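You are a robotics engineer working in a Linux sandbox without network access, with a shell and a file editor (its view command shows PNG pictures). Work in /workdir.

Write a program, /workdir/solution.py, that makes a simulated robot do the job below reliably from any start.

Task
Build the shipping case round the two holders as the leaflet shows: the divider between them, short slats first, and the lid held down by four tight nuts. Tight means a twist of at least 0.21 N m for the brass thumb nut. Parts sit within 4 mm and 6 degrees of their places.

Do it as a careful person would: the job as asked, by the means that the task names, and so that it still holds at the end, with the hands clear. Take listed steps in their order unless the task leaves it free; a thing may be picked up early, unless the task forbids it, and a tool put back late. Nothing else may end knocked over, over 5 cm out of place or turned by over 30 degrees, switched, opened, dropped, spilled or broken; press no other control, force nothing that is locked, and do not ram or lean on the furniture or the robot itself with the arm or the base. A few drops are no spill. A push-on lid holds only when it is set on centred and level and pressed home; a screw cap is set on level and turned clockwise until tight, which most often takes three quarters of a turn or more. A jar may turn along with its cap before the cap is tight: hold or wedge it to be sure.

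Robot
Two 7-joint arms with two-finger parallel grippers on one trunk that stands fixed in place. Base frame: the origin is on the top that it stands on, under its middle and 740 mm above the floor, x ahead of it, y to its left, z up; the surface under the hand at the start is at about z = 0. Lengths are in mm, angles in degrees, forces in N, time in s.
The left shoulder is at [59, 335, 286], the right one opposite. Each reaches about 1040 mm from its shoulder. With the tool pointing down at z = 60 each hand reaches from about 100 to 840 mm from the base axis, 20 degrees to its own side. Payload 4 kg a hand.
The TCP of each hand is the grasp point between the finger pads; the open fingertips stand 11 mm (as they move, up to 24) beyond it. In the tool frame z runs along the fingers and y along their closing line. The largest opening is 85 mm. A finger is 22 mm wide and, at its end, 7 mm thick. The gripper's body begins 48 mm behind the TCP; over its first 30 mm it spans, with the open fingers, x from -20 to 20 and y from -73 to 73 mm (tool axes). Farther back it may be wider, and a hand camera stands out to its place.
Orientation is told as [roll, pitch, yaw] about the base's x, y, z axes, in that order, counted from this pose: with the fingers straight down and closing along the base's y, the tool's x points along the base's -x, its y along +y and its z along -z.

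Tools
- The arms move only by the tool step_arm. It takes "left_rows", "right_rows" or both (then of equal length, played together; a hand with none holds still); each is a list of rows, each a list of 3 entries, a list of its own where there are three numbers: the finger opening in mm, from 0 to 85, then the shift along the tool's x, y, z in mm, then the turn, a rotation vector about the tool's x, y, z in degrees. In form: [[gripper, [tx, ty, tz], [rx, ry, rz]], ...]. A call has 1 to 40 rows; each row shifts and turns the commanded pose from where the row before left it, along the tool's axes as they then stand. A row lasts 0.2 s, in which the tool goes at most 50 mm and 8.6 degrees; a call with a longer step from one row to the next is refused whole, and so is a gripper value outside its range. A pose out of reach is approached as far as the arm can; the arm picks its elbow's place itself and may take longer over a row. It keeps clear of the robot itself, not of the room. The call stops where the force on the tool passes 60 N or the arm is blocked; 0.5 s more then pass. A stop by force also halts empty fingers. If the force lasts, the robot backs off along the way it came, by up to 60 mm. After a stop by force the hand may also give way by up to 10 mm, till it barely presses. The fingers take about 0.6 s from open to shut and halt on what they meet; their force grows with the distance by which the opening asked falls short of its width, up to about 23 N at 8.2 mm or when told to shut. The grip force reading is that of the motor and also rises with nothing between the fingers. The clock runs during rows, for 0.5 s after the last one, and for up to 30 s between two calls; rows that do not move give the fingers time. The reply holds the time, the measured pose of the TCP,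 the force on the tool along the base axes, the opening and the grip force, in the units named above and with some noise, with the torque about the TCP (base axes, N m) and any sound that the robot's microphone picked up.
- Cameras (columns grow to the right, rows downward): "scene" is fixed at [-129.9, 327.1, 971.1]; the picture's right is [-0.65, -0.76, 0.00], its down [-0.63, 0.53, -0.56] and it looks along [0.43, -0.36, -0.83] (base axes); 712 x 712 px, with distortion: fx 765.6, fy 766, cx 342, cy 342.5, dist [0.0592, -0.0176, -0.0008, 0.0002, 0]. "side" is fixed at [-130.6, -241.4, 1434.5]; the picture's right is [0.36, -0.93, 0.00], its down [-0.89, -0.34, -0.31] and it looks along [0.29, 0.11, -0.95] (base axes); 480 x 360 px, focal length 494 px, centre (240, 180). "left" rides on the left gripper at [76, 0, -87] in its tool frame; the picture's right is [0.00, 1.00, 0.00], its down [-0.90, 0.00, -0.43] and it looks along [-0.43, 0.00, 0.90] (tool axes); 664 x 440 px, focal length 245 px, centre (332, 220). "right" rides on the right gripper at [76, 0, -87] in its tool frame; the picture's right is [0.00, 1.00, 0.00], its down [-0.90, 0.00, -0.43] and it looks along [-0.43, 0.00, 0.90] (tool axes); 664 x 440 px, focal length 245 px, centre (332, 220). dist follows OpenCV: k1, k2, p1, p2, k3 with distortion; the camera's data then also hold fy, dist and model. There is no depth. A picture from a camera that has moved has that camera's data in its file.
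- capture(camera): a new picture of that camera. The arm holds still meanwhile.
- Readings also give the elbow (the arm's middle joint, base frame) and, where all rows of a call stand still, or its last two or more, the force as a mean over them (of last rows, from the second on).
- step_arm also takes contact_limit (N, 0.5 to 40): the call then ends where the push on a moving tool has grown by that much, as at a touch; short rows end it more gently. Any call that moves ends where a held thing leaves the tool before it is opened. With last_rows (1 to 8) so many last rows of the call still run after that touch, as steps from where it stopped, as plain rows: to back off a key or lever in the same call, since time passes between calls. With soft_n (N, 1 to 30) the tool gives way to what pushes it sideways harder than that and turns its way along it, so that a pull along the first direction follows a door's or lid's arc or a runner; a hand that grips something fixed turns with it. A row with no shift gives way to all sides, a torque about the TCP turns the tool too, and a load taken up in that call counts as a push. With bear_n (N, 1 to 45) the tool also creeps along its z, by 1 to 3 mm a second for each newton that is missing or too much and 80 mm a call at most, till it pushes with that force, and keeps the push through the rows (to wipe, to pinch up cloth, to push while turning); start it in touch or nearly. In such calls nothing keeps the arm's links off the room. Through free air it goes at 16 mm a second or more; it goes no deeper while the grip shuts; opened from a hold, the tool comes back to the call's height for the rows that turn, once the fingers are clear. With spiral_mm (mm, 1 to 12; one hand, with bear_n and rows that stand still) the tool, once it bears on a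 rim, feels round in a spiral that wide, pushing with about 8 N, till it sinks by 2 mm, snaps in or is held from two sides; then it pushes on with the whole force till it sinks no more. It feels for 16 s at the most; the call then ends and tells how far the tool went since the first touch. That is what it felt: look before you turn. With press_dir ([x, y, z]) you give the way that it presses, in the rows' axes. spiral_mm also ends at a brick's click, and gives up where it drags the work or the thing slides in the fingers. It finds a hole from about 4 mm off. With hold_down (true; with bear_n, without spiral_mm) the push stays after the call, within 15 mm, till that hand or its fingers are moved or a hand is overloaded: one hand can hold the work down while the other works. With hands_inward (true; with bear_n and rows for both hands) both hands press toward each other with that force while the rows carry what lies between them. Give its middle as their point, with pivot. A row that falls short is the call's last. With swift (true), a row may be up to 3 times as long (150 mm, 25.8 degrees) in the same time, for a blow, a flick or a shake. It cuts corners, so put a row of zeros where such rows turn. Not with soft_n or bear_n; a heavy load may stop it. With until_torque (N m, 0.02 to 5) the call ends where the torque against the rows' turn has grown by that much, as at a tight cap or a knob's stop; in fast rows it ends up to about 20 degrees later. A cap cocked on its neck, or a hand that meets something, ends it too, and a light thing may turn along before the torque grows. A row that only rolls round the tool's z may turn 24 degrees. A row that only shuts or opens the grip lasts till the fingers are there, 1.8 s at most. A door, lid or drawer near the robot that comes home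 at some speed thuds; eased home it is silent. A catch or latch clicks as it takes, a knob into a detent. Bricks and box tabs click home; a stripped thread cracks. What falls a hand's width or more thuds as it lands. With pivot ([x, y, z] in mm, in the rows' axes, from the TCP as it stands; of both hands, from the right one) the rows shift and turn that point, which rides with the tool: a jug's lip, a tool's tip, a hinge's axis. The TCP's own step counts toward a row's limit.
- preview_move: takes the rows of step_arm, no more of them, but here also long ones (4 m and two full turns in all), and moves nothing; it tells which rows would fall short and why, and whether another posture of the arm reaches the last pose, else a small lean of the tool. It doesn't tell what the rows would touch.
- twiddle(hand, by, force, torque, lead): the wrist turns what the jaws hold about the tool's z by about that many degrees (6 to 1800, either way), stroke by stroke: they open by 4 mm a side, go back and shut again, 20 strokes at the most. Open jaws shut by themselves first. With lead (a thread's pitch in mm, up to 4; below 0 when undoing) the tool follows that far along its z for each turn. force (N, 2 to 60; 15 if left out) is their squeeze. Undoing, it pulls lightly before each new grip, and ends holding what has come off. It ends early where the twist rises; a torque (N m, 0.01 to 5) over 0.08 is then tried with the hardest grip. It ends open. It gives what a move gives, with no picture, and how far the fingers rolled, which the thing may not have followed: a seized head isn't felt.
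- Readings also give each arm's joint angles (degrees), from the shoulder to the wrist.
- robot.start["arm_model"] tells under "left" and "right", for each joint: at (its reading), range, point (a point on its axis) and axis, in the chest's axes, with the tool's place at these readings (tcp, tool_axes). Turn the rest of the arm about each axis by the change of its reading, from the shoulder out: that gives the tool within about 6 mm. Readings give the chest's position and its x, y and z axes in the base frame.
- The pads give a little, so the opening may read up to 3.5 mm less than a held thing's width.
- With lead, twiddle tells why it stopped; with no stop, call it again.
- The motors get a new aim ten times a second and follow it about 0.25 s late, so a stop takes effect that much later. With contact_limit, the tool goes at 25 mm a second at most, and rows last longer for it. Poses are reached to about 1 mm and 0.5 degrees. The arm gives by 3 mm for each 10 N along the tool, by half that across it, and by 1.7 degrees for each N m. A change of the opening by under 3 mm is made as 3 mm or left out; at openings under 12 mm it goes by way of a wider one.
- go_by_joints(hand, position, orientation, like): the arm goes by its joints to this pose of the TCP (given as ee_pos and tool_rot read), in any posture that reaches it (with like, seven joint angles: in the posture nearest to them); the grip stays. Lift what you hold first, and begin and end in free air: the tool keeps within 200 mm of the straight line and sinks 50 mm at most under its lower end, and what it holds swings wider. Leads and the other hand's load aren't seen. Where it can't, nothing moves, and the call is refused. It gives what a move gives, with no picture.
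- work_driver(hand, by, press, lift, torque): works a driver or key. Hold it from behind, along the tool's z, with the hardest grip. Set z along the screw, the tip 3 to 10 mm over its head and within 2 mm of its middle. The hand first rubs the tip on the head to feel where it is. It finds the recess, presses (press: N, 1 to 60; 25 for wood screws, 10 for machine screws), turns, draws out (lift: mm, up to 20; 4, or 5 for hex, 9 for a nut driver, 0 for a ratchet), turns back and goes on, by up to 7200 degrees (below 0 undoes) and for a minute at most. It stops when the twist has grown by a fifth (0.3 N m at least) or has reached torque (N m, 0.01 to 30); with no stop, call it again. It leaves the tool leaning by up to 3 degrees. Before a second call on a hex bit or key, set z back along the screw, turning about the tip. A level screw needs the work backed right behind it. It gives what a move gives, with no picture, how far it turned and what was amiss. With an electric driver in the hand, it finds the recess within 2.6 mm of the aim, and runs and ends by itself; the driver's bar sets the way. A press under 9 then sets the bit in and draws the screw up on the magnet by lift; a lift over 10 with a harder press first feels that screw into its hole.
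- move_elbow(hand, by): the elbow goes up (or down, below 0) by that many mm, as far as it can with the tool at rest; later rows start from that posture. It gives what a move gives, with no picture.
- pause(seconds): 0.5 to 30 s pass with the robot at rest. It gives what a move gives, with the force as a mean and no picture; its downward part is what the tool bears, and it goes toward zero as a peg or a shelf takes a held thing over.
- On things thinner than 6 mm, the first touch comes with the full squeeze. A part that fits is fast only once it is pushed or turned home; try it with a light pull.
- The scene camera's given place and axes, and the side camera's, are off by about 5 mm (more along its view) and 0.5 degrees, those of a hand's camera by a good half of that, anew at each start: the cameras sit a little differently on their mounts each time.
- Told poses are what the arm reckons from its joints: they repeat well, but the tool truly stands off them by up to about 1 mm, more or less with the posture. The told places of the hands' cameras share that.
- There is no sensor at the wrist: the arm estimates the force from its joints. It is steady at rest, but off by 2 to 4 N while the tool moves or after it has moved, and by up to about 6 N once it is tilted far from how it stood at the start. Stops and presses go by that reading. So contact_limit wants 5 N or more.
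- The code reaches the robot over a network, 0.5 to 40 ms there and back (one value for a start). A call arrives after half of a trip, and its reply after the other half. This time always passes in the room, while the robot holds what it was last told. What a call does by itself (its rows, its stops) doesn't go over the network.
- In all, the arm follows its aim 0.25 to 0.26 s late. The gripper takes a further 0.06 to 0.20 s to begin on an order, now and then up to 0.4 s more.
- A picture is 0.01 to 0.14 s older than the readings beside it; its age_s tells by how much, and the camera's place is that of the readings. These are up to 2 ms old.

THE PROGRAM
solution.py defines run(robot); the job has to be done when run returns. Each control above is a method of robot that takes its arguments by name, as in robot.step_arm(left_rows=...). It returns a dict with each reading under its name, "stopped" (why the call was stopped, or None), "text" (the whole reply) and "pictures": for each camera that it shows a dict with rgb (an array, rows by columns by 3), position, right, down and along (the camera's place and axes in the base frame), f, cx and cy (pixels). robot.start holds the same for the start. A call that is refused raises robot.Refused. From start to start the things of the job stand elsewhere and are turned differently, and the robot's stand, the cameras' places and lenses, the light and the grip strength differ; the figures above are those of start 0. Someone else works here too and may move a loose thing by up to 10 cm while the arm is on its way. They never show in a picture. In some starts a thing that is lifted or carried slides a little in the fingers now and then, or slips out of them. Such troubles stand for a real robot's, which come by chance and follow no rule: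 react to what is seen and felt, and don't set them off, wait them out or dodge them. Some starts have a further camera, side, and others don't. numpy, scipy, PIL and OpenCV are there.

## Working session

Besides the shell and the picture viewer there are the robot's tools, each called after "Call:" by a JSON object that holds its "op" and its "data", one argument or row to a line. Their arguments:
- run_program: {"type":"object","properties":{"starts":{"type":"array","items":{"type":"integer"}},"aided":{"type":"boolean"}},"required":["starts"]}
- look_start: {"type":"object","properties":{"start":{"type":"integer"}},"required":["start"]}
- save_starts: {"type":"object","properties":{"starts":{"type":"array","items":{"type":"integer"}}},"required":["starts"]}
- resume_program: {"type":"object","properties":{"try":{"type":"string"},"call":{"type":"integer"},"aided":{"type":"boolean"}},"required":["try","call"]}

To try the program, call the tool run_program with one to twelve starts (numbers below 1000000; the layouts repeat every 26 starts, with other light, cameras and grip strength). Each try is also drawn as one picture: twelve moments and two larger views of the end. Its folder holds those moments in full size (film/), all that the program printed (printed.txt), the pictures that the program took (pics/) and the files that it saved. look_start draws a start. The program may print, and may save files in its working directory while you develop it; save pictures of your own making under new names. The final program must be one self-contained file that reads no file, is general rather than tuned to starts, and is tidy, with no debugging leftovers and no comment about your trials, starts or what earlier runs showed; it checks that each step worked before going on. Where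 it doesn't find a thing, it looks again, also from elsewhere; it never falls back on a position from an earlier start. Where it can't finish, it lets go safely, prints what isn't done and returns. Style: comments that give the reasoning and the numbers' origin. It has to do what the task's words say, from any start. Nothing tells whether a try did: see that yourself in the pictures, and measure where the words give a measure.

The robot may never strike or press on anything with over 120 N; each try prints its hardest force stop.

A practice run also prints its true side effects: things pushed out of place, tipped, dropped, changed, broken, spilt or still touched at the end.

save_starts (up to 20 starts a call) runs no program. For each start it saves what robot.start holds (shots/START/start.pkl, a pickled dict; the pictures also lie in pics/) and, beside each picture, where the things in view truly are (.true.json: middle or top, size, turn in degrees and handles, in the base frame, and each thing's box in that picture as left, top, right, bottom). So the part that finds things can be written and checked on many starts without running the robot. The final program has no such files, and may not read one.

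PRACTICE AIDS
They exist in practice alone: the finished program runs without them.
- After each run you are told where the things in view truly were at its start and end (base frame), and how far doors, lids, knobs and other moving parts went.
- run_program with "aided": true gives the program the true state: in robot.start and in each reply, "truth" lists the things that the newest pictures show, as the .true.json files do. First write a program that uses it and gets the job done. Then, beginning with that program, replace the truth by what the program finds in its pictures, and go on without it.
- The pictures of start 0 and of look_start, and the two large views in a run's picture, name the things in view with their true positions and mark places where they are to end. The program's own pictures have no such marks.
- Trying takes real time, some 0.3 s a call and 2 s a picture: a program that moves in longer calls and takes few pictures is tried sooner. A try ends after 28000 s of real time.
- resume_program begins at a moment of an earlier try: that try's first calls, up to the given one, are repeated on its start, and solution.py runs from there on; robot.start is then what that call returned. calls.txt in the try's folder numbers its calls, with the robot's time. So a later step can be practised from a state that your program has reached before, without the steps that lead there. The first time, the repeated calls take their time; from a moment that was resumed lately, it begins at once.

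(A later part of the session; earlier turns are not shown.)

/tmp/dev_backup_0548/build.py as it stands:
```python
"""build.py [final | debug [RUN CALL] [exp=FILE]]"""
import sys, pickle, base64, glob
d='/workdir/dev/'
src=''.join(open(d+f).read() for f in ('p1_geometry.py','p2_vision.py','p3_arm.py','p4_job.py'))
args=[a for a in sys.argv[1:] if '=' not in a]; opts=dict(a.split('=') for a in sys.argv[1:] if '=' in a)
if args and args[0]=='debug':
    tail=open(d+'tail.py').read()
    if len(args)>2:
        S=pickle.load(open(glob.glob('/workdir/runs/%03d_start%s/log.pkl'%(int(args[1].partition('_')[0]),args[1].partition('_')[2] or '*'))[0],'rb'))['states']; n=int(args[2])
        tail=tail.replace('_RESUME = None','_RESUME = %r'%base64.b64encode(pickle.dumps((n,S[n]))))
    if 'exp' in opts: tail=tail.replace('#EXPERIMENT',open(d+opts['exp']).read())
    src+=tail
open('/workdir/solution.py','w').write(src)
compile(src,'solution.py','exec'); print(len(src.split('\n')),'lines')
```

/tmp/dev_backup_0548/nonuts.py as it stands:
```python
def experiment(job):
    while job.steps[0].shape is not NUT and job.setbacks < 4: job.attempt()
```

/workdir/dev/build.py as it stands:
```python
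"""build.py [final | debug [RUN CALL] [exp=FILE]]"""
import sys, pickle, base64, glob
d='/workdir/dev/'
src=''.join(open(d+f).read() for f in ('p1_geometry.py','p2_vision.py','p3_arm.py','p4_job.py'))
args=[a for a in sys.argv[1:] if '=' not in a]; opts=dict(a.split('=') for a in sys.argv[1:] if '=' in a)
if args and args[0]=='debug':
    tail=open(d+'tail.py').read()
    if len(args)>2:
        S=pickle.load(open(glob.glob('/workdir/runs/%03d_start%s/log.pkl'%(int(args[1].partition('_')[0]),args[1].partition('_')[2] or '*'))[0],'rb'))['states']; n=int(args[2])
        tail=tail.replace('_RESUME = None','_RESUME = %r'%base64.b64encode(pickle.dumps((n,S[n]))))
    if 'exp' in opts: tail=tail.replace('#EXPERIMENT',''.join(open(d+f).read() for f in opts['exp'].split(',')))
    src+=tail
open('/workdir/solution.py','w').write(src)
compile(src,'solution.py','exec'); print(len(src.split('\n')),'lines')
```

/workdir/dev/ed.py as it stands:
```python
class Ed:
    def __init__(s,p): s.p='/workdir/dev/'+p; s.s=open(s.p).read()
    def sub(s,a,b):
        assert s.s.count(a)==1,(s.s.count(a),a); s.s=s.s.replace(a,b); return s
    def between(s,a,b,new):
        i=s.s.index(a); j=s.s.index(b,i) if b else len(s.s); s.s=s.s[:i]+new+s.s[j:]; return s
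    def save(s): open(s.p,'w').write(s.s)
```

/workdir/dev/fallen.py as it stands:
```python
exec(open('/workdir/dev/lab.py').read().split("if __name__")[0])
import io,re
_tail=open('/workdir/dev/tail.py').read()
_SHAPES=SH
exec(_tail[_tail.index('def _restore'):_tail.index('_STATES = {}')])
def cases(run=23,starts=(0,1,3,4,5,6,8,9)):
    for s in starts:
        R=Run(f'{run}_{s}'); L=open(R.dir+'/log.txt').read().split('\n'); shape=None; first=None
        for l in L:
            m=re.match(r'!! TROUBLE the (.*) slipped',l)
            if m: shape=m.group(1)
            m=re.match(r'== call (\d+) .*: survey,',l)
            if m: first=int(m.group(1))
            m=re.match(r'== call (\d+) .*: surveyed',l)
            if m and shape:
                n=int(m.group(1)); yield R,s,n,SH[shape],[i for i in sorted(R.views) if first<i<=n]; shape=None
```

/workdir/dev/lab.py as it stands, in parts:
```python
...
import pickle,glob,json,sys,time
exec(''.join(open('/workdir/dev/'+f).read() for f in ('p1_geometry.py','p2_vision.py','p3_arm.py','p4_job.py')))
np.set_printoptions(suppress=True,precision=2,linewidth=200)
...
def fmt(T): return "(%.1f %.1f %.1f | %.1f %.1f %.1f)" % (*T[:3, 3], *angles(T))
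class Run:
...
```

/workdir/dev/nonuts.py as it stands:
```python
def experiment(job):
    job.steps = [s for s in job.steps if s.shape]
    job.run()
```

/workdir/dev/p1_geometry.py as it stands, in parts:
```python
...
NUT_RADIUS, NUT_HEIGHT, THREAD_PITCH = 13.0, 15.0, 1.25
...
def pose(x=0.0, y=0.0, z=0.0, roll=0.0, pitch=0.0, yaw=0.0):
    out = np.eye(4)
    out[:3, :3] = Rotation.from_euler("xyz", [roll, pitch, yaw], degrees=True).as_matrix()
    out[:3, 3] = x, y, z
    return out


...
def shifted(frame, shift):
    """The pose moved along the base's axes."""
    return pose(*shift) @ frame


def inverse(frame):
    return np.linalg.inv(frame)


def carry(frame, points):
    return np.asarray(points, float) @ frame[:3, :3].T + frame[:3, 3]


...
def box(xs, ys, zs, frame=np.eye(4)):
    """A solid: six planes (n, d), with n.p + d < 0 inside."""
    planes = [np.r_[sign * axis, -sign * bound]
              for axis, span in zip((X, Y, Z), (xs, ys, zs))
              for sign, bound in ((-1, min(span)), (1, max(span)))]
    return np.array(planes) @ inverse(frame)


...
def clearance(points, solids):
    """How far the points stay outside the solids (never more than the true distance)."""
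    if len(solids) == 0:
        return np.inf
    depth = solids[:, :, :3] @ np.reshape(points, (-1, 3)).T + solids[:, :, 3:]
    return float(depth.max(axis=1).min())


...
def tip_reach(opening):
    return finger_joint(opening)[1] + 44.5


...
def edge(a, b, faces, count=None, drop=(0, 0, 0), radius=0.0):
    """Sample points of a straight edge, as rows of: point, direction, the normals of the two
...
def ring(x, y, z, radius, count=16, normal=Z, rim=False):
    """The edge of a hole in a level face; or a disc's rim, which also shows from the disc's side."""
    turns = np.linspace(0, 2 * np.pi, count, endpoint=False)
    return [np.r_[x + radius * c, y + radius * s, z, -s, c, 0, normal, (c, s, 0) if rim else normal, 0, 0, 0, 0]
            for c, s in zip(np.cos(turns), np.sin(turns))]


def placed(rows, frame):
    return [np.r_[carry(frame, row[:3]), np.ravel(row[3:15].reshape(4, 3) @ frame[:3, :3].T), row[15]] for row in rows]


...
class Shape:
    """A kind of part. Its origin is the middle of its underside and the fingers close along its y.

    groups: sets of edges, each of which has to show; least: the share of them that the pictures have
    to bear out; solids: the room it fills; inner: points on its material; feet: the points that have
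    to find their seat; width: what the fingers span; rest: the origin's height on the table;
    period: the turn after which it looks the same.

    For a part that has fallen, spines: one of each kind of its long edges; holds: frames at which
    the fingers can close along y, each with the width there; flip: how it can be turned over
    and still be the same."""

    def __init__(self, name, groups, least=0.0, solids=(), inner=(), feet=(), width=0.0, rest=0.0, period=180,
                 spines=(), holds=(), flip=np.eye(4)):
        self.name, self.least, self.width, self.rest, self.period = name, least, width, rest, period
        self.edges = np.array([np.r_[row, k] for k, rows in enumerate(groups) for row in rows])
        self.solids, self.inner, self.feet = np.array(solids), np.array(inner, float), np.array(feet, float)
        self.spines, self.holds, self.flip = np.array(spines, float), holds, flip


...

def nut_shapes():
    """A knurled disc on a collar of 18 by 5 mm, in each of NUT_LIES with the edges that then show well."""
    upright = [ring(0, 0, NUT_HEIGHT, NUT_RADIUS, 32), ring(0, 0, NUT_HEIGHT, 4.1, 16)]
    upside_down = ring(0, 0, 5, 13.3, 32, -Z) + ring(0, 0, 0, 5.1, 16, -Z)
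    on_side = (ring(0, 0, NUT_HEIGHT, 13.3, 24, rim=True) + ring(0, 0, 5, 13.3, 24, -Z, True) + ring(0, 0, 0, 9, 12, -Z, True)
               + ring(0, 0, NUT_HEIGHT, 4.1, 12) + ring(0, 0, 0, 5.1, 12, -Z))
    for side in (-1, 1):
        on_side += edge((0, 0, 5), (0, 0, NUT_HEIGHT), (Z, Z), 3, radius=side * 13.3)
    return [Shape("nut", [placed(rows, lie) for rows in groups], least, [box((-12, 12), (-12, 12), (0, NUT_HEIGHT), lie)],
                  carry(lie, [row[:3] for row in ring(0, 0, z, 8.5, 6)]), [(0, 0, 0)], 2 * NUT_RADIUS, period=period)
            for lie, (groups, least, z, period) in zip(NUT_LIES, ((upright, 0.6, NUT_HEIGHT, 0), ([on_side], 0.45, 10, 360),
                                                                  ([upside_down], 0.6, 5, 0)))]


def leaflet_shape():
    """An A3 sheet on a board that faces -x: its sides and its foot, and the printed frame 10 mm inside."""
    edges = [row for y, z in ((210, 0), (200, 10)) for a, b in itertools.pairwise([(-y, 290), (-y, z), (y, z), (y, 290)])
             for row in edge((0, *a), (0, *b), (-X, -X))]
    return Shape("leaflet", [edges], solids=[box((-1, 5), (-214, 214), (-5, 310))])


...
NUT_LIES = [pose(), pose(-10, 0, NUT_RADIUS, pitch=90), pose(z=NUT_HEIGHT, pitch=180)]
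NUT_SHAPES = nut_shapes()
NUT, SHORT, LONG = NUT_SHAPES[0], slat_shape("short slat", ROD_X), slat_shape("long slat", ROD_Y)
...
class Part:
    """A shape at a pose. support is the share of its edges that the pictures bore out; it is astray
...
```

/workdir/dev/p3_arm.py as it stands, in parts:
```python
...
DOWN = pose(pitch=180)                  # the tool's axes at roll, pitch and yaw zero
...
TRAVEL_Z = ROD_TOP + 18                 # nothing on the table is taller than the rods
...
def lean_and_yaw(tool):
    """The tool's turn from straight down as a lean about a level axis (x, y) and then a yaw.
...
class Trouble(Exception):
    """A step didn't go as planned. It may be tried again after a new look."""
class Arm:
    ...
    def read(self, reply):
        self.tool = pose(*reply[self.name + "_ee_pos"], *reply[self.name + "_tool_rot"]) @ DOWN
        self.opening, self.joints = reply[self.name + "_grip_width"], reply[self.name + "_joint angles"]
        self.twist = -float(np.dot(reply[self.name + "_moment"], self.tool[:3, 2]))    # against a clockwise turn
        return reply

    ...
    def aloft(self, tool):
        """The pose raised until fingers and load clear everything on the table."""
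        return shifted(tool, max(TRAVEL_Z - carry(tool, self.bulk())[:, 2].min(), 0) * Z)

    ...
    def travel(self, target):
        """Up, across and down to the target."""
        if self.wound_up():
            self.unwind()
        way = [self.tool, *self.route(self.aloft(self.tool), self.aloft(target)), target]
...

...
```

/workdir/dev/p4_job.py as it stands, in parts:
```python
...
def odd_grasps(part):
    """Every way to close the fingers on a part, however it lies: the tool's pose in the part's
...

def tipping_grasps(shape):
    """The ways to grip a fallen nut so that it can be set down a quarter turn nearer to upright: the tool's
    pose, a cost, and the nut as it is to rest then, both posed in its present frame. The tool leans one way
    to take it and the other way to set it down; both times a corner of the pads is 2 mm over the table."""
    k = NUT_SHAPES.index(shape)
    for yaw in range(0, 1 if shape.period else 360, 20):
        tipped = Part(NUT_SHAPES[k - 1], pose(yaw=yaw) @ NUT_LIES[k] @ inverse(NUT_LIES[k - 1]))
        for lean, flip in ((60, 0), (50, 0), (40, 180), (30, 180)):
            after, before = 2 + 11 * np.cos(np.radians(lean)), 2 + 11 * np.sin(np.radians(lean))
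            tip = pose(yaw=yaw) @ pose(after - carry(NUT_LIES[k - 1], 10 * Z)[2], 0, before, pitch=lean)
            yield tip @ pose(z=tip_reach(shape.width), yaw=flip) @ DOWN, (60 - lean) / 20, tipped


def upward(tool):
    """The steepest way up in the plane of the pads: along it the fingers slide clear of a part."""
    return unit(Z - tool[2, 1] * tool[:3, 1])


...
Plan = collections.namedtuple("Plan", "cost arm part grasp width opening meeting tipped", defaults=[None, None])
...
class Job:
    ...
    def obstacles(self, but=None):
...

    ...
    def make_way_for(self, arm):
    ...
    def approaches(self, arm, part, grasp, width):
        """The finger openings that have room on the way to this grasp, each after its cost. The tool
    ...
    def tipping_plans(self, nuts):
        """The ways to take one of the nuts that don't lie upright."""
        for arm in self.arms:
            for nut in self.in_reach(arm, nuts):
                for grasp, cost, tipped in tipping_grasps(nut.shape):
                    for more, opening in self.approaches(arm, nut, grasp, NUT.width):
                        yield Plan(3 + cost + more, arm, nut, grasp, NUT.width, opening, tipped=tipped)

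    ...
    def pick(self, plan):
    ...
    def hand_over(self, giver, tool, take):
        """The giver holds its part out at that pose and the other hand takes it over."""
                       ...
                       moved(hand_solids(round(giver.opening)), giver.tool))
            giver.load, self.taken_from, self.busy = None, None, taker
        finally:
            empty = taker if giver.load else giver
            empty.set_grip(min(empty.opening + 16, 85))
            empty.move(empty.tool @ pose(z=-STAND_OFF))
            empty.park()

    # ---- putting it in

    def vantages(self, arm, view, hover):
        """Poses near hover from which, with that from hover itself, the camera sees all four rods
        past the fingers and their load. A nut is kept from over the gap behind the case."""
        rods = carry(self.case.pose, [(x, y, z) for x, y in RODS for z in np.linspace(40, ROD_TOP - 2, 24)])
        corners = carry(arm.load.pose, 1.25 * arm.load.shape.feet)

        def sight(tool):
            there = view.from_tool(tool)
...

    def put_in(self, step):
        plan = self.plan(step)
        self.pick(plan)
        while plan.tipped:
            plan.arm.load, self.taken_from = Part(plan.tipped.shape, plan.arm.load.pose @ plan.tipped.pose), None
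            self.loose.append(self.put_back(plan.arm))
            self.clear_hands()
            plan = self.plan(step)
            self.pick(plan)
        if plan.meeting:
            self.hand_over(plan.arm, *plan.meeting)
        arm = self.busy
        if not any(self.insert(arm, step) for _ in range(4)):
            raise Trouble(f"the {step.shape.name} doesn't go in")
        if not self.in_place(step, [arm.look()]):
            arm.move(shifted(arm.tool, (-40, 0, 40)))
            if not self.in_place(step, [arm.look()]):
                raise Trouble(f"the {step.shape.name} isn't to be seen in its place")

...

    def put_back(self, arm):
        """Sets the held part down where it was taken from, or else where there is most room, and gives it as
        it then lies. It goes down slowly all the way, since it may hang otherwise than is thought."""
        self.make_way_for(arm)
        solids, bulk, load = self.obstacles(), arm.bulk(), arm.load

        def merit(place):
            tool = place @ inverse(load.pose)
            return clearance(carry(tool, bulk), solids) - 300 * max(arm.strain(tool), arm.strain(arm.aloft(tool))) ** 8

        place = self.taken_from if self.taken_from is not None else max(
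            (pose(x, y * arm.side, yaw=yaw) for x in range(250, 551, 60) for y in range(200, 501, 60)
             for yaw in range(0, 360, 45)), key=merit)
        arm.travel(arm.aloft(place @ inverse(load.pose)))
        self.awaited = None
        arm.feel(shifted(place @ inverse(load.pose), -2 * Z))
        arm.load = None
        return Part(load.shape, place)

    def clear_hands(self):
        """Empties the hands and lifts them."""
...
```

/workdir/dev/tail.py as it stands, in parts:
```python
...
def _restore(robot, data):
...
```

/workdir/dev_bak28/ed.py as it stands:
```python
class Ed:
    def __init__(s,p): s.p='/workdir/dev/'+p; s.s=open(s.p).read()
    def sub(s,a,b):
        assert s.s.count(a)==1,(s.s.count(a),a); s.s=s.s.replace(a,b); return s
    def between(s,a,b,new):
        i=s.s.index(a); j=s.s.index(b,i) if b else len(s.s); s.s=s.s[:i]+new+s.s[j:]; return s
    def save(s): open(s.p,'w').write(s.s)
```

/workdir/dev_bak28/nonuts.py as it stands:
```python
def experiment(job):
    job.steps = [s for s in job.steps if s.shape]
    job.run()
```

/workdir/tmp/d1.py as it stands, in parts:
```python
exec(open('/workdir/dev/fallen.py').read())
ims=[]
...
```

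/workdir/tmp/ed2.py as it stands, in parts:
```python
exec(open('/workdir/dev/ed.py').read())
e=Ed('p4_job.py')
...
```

View /workdir/tmp/a.jpg

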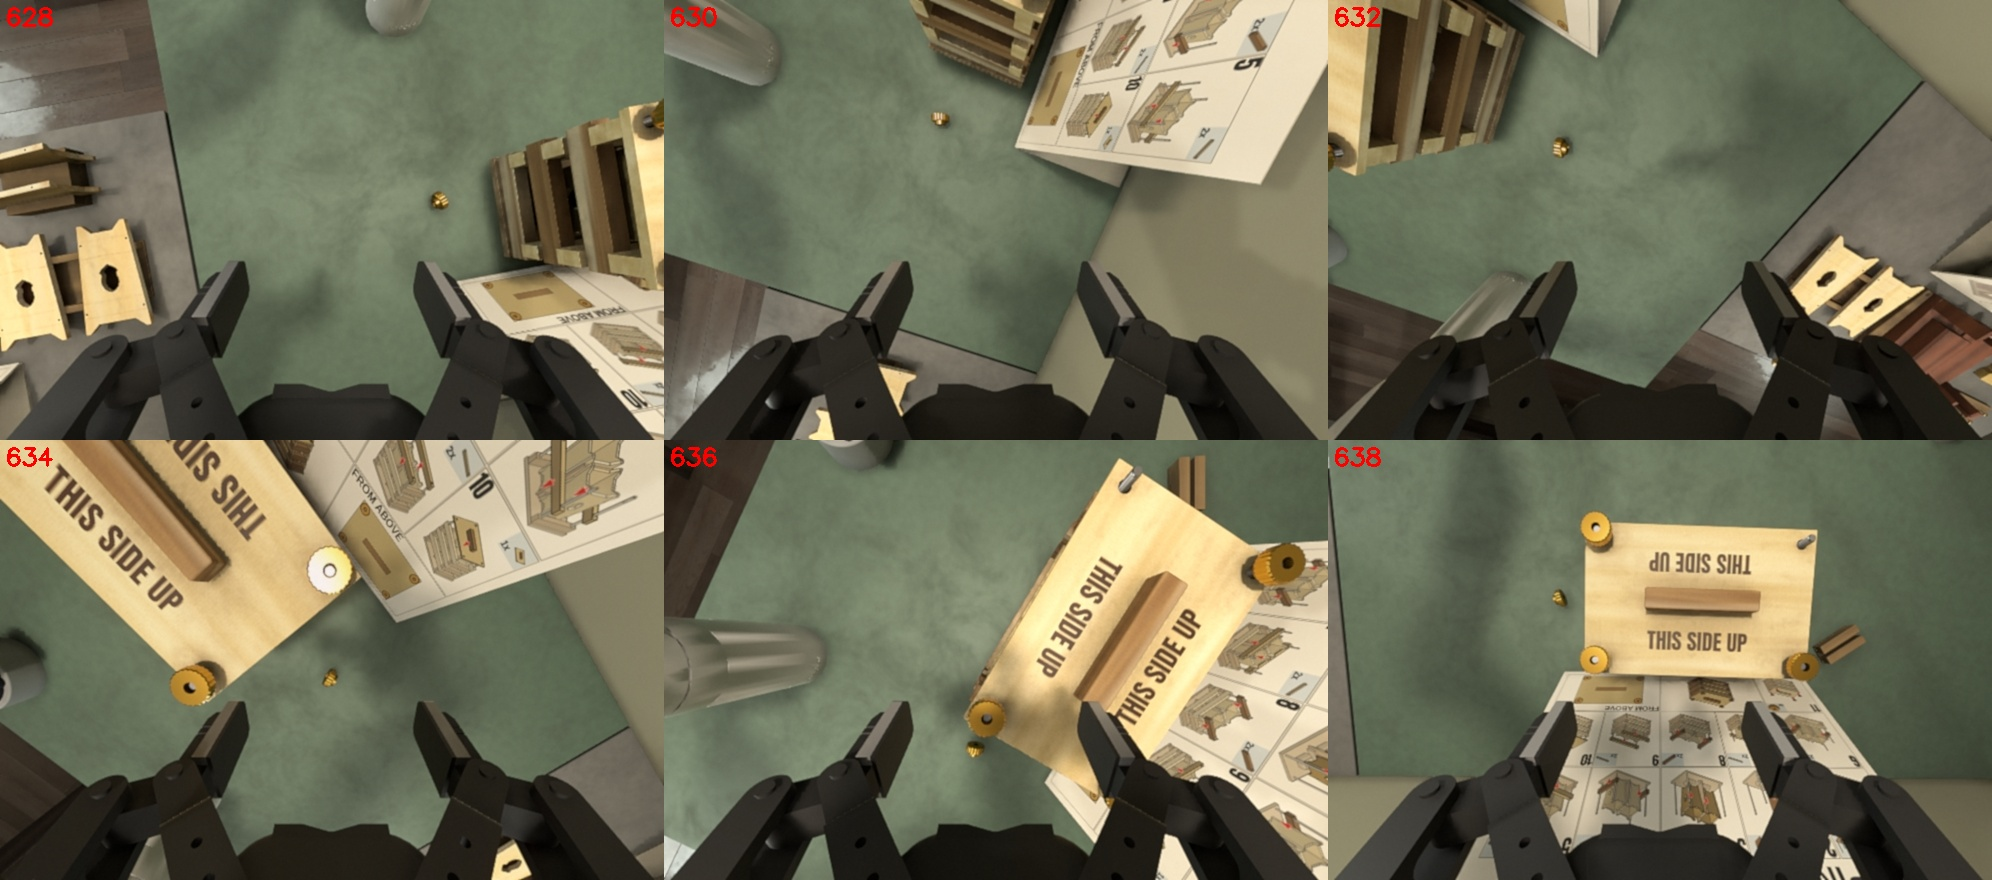

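```bash
cd /workdir && cat > tmp/e1.py <<'E'
exec(open('/workdir/dev/ed.py').read())
e=Ed('p1_geometry.py')
e.between('''def nut_shapes():''','''def leaflet_shape''','''def nut_shapes():
    """A knurled disc on a collar of 18 by 5 mm, in each of NUT_LIES with the edges that then show well."""
    def lying(lie, groups, least, face, period, width=2 * NUT_RADIUS, holds=()):
        return Shape("nut", [placed(rows, lie) for rows in groups], least, [box((-12, 12), (-12, 12), (0, NUT_HEIGHT), lie)],
                     carry(lie, [row[:3] for row in ring(0, 0, face, 8.5, 6)]), [(0, 0, 0)], width, period=period, holds=holds)

    rims = (ring(0, 0, NUT_HEIGHT, 13.3, 24, rim=True) + ring(0, 0, 5, 13.3, 24, -Z, True) + ring(0, 0, 0, 9, 12, -Z, True)
            + ring(0, 0, NUT_HEIGHT, 4.1, 12) + ring(0, 0, 0, 5.1, 12, -Z))
    for side in (-1, 1):
        rims += edge((0, 0, 5), (0, 0, NUT_HEIGHT), (Z, Z), 3, radius=side * 13.3)
    across_or_along = [(pose(z=NUT_RADIUS), 2 * NUT_RADIUS), (pose(-2.5, 0, NUT_RADIUS, yaw=90), NUT_HEIGHT)]
    return [lying(NUT_LIES[0], [ring(0, 0, NUT_HEIGHT, NUT_RADIUS, 32), ring(0, 0, NUT_HEIGHT, 4.1, 16)], 0.6, NUT_HEIGHT, 0),
            lying(NUT_LIES[1], [rims], 0.4, 10, 360, NUT_HEIGHT, across_or_along),
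            lying(NUT_LIES[2], [ring(0, 0, 5, 13.3, 32, -Z) + ring(0, 0, 0, 5.1, 16, -Z)], 0.6, 5, 0)]


''').sub("width: what the fingers span;","width: the least that the fingers span;").save()
e=Ed('p4_job.py')
e.between('''def tipping_grasps(shape):''','''def upward''','''def tipping_grasps(nut):
    """The ways to grip a fallen nut so that it can be set down a quarter turn nearer to upright: the tool's pose,
    the width gripped, a cost, and the nut as it is to rest then, both posed in its present frame. The tool leans
    one way to take it and the other way to set it down; both times a corner of the pads is 2 mm over the table.
    Where there is no room for that, it is first moved as it lies."""
    k = NUT_SHAPES.index(nut.shape)
    for yaw in range(0, 1 if nut.shape.period else 360, 20):
        tipped = Part(NUT_SHAPES[k - 1], pose(yaw=yaw) @ NUT_LIES[k] @ inverse(NUT_LIES[k - 1]))
        for lean, flip in ((60, 0), (50, 0), (40, 180), (30, 180)):
            after, before = 2 + 11 * np.cos(np.radians(lean)), 2 + 11 * np.sin(np.radians(lean))
            tip = pose(yaw=yaw) @ pose(after - carry(NUT_LIES[k - 1], 10 * Z)[2], 0, before, pitch=lean)
            yield tip @ pose(z=tip_reach(NUT.width), yaw=flip) @ DOWN, NUT.width, (60 - lean) / 20, tipped
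    for grasp, width, cost in odd_grasps(nut):
        yield grasp, width, 6 + cost, Part(nut.shape, pose())


''')
e.sub('''                for grasp, cost, tipped in tipping_grasps(nut.shape):
                    for more, opening in self.approaches(arm, nut, grasp, NUT.width):
                        yield Plan(3 + cost + more, arm, nut, grasp, NUT.width, opening, tipped=tipped)''','''                for grasp, width, cost, tipped in tipping_grasps(nut):
                    for more, opening in self.approaches(arm, nut, grasp, width):
                        yield Plan(3 + cost + more, arm, nut, grasp, width, opening, tipped=tipped)''')
e.between('''    def put_in(self, step):''','''        if not any(self.insert''','''    def put_in(self, step):
        arm = self.fetch(step)
''')
e.sub('''    # ---- putting it in
''','''    def fetch(self, step):
        """Gets a part for the step into the hand that is to set it in, and gives that arm. A fallen nut
        is righted first, which takes three moves at most."""
        for _ in range(4):
            plan = self.plan(step)
            self.pick(plan)
            if plan.meeting:
                self.hand_over(plan.arm, *plan.meeting)
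            if not plan.tipped:
                return self.busy
            plan.arm.load, self.taken_from = Part(plan.tipped.shape, plan.arm.load.pose @ plan.tipped.pose), None
            self.loose.append(self.put_back(plan.arm))
            self.clear_hands()
        raise Trouble("the nut doesn't come upright")

    # ---- putting it in
''').save()
E
python3 tmp/e1.py; cat > tmp/n6.py <<'E'
exec(open('/workdir/dev/fallen.py').read())
R=Run('29_42'); job=_restore(None,R.states[601]); step=job.steps[0]
print([(fmt(p.pose),NUT_SHAPES.index(p.shape)) for p in job.loose])
rng=np.random.default_rng(0); res=collections.Counter(); job.tried=[]
spots=[(370,-320.6,107.6)]+[(rng.uniform(150,640),rng.uniform(-600,500),rng.uniform(0,360)) for _ in range(60)]+[(rng.uniform(300,480),-111-118-rng.uniform(14,60),rng.uniform(0,360)) for _ in range(30)]
for x,y,yaw in spots:
    nut=Part(NUT_SHAPES[1],pose(x,y,yaw=yaw)); job.loose=[]
    if clearance([x,y,13],job.obstacles())<14 or (x>480 and abs(y+130)<230): continue
    job.loose=[nut]
    try: p=job.plan(step); kind='move' if p.tipped.shape is nut.shape else 'tip'
    except Trouble: kind='none'
    res[kind]+=1
    if kind!='tip': print(round(x),round(y),round(yaw),kind,kind=='move' and (p.width,round(p.cost,1),lean_and_yaw(p.part.pose@p.grasp).round()))
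print(res)
E
python3 tmp/n6.py
```

```text
[('(369.9 -320.6 0.2 | -0.0 0.0 107.6)', 1)]
370 -321 108 move (15.0, np.float64(9.6), array([   0.,   -0., -162.]))
462 -303 15 move (15.0, np.float64(9.8), array([  0.,  -0., 105.]))
608 297 1 move (26.0, np.float64(9.7), array([ 0., -0.,  1.]))
236 349 195 move (26.0, np.float64(10.7), array([   0.,  -30., -165.]))
297 -135 10 move (26.0, np.float64(10.2), array([  0., -15.,  10.]))
211 138 233 move (15.0, np.float64(10.2), array([ -0., -15., 143.]))
631 154 234 move (15.0, np.float64(11.7), array([  0.,  45., 144.]))
325 29 116 move (26.0, np.float64(11.3), array([ -0., -15., -64.]))
315 -435 162 move (15.0, np.float64(10.1), array([   0.,   -0., -108.]))
202 92 334 move (26.0, np.float64(10.1), array([  0.,  -0., -26.]))
366 450 180 move (15.0, np.float64(9.6), array([  0.,  -0., -90.]))
353 208 256 move (15.0, np.float64(9.6), array([  0.,  -0., 166.]))
604 465 5 move (26.0, np.float64(10.0), array([ 0., -0.,  5.]))
573 479 345 move (15.0, np.float64(9.6), array([ 0., -0., 75.]))
170 205 221 move (15.0, np.float64(10.7), array([ -0., -30., 131.]))
425 -315 87 move (15.0, np.float64(9.6), array([  0.,  -0., 177.]))
291 45 199 move (26.0, np.float64(10.2), array([ -0., -15.,  19.]))
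155 -198 28 move (15.0, np.float64(9.6), array([  0.,  -0., 118.]))
612 -461 311 move (26.0, np.float64(10.2), array([  0., -15., -49.]))
179 -181 155 move (15.0, np.float64(9.6), array([ 0., -0., 65.]))
620 418 269 move (15.0, np.float64(10.6), array([  0.,  30., 179.]))
455 -254 51 move (26.0, np.float64(12.4), array([  0., -30.,  51.]))
421 -276 60 move (26.0, np.float64(10.9), array([  0., -30.,  60.]))
371 -285 202 move (15.0, np.float64(10.2), array([ -0., -15., 112.]))
404 -252 189 move (15.0, np.float64(10.4), array([ -0., -15.,  99.]))
394 -247 353 move (15.0, np.float64(10.8), array([  0., -15.,  83.]))
476 -270 115 move (15.0, np.float64(12.5), array([   0.,   30., -155.]))
334 -274 70 move (15.0, np.float64(11.5), array([  0., -30., 160.]))
404 -271 346 move (15.0, np.float64(10.4), array([  0., -15.,  76.]))
332 -261 23 move (15.0, np.float64(10.3), array([  0., -15., 113.]))
431 -247 142 move (15.0, np.float64(12.4), array([ -0., -30.,  52.]))
457 -265 329 move (15.0, np.float64(11.0), array([  0., -30.,  59.]))
438 -285 46 move (15.0, np.float64(10.2), array([  0., -15., 136.]))
414 -266 59 move (26.0, np.float64(11.2), array([  0., -30.,  59.]))
317 -270 71 move (15.0, np.float64(12.7), array([  0.,  45., -19.]))
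445 -265 356 move (15.0, np.float64(10.3), array([  0., -15.,  86.]))
387 -280 217 move (15.0, np.float64(10.2), array([ -0., -15., 127.]))
418 -285 23 move (15.0, np.float64(10.2), array([  0., -15., 113.]))
450 -261 117 move (26.0, np.float64(10.5), array([  0., -15., 117.]))
479 -279 175 move (26.0, np.float64(12.9), array([ 0., 15., -5.]))
376 -283 31 move (15.0, np.float64(10.2), array([  0., -15., 121.]))
358 -280 81 move (26.0, np.float64(10.5), array([  0., -15.,  81.]))
365 -262 195 move (15.0, np.float64(10.2), array([ -0., -15., 105.]))
320 -262 0 move (15.0, np.float64(11.4), array([  0., -30.,  90.]))
Counter({'move': 44, 'tip': 28})
```

```bash
cd /workdir && cat > tmp/e1.py <<'E'
exec(open('/workdir/dev/ed.py').read())
e=Ed('p4_job.py')
e.between('''def tipping_grasps(nut):''','''def upward''','''def tipping_grasps(shape):
    """The ways to grip a fallen nut so that it can be set down a quarter turn nearer to upright: the tool's pose,
    the width gripped, a cost, and the nut as it is to rest then, both posed in its present frame. The tool leans
    one way to take it and the other way to set it down; both times a corner of the pads is 2 mm over the table."""
    k = NUT_SHAPES.index(shape)
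    for yaw in range(0, 1 if shape.period else 360, 20):
        tipped = Part(NUT_SHAPES[k - 1], pose(yaw=yaw) @ NUT_LIES[k] @ inverse(NUT_LIES[k - 1]))
        for lean, flip in ((60, 0), (50, 0), (40, 180), (30, 180)):
            after, before = 2 + 11 * np.cos(np.radians(lean)), 2 + 11 * np.sin(np.radians(lean))
            tip = pose(yaw=yaw) @ pose(after - carry(NUT_LIES[k - 1], 10 * Z)[2], 0, before, pitch=lean)
            yield tip @ pose(z=tip_reach(NUT.width), yaw=flip) @ DOWN, NUT.width, (60 - lean) / 20, tipped


''')
e.sub('''        """The ways to take one of the nuts that don't lie upright."""
''','''        """The ways to take one of the nuts that don't lie upright. If it can't be tipped where it is,
        it is first moved as it lies."""
''')
e.sub('''                for grasp, width, cost, tipped in tipping_grasps(nut):
''','''                moves = [(grasp, width, 6 + cost, Part(nut.shape, pose())) for grasp, width, cost in odd_grasps(nut)]
                for grasp, width, cost, tipped in [*tipping_grasps(nut.shape), *moves]:
''')
e.between('''    def put_back(self, arm):''','''        arm.travel(arm.aloft(place @''','''    def free_place(self, arm):
        """Where the held part has most room on the table, and can well be taken up again."""
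        solids, bulk, held = self.obstacles(), arm.bulk(), inverse(arm.load.pose)
        onward = [grasp for grasp, *_ in tipping_grasps(arm.load.shape)] if arm.load.shape is NUT_SHAPES[1] else [held]

        def merit(place):
            def strain(grasp):
                return max(arm.strain(place @ grasp), arm.strain(shifted(place @ grasp, TRAVEL_Z * Z)))
            return clearance(carry(place @ held, bulk), solids) - 300 * max(strain(held), min(map(strain, onward))) ** 8

        return max((pose(x, y * arm.side, yaw=yaw) for x in range(250, 551, 60) for y in range(200, 501, 60)
                    for yaw in range(0, 360, 45)), key=merit)

    def put_back(self, arm):
        """Sets the held part down, where it was taken from if that will do, and gives it as it then lies.
        It goes down slowly all the way, since it may hang otherwise than is thought."""
        self.make_way_for(arm)
        load, place = arm.load, self.free_place(arm) if self.taken_from is None else self.taken_from
''').save()
E
python3 tmp/e1.py; cat > tmp/n6.py <<'E'
exec(open('/workdir/dev/fallen.py').read())
res=collections.Counter()
for name,n in (('29_42',601),('29_43',633)):
  R=Run(name); job=_restore(None,R.states[n]); step=job.steps[0]
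  rng=np.random.default_rng(int(sys.argv[1])); job.tried=[]; cy=job.case.pose[1,3]
  for _ in range(16):
    x,y,yaw=rng.uniform(150,640),rng.uniform(-600,600),rng.uniform(0,360)
    nut=Part(NUT_SHAPES[rng.integers(1,3)],pose(x,y,yaw=yaw)); job.loose=[]
    if clearance([x,y,13],job.obstacles())<14 or (x>480 and abs(y-cy)<260): continue
    chain=[]
    for k in range(5):
        job.loose=[nut]; chain.append(str(NUT_SHAPES.index(nut.shape))+'(%d,%d)'%tuple(nut.pose[:2,3]))
        try: p=job.plan(step)
        except Trouble: chain.append('NONE'); break
        if not p.tipped: break
        job.loose=[]; arm=p.arm; arm.opening=p.width; arm.load=Part(p.tipped.shape,inverse(p.grasp)@p.tipped.pose)
        place=job.free_place(arm); tool=place@inverse(arm.load.pose); chain.append('st%.2f'%max(arm.strain(tool),arm.strain(arm.aloft(tool))))
        nut=Part(arm.load.shape,place); arm.load=None
    print(*chain,flush=True)
E
(python3 tmp/n6.py 1 > tmp/o1 & python3 tmp/n6.py 2 > tmp/o2; wait; cat tmp/o1 tmp/o2)
```

```text
2(400,540) st0.72 1(370,440) st0.71 0(370,440)
2(302,-92) st0.72 1(370,440) st0.71 0(370,440)
2(350,59) st0.72 1(370,440) st0.71 0(370,440)
1(298,-55) st0.76 1(490,-500) st0.67 0(490,-500)
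1(249,-285) st0.68 0(370,-500)
2(287,-17) st0.64 1(430,500) st0.69 0(430,500)
1(228,563) st0.71 0(370,440)
1(455,332) st0.71 0(370,440)
2(599,-552) st0.76 1(370,-500) st0.67 0(490,-500)
1(180,169) st0.69 0(430,500)
2(440,-287) st0.76 1(370,-500) st0.67 0(490,-500)
2(400,303) st0.72 1(370,440) st0.71 0(370,440)
2(551,219) st0.72 1(370,440) st0.71 0(370,440)
2(400,540) st0.73 1(310,500) st0.69 0(310,500)
2(302,-92) st0.64 1(370,-320) st0.69 0(430,-500)
2(413,-204) st0.64 1(370,-320) st0.69 0(430,-500)
1(298,-55) st0.64 1(370,-380) st0.64 0(430,-500)
1(249,-285) st0.67 0(370,-380)
2(287,-17) st0.70 1(310,500) st0.69 0(310,500)
1(228,563) st0.74 0(250,500)
2(599,-552) st0.64 1(370,-320) st0.69 0(430,-500)
1(180,169) st0.67 1(370,-440) st0.67 0(370,-380)
2(440,-287) st0.64 1(370,-320) st0.69 0(430,-500)
2(400,303) st0.73 1(310,500) st0.69 0(310,500)
1(543,-370) st0.67 1(370,-440) st0.67 0(370,-380)
1(278,-241) st0.68 0(370,-500)
1(444,274) st0.71 0(370,440)
1(177,-270) st0.61 1(370,-500) st0.62 0(490,-500)
2(223,-80) st0.72 1(370,440) st0.71 0(370,440)
2(357,159) st0.72 1(370,440) st0.71 0(370,440)
2(341,-375) st0.76 1(370,-500) st0.67 0(490,-500)
2(400,469) st0.72 1(370,440) st0.71 0(370,440)
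1(202,-474) st0.69 1(310,-500) st0.62 0(490,-500)
2(483,419) st0.72 1(370,440) st0.71 0(370,440)
2(364,470) st0.72 1(370,440) st0.71 0(370,440)
1(406,-340) st0.58 1(430,-500) st0.67 0(490,-500)
1(168,242) st0.71 1(370,440) st0.71 0(370,440)
1(278,-241) st0.67 0(370,-380)
1(444,274) st0.74 0(310,500)
1(177,-270) st0.67 1(370,-380) st0.64 0(430,-500)
2(223,-80) st0.64 1(370,-320) st0.69 0(430,-500)
2(341,-375) st0.64 1(370,-320) st0.69 0(430,-500)
2(400,469) st0.73 1(310,500) st0.69 0(310,500)
1(202,-474) st0.73 1(490,-500) st0.67 0(370,-380)
2(483,419) st0.73 1(310,500) st0.69 0(310,500)
2(364,470) st0.73 1(310,500) st0.69 0(310,500)
1(406,-340) st0.69 0(430,-500)
1(168,242) st0.74 1(310,500) st0.69 0(310,500)
```

```bash
cd /workdir && python3 dev/build.py debug exp=nonuts.py
```

```text
1914 lines
```

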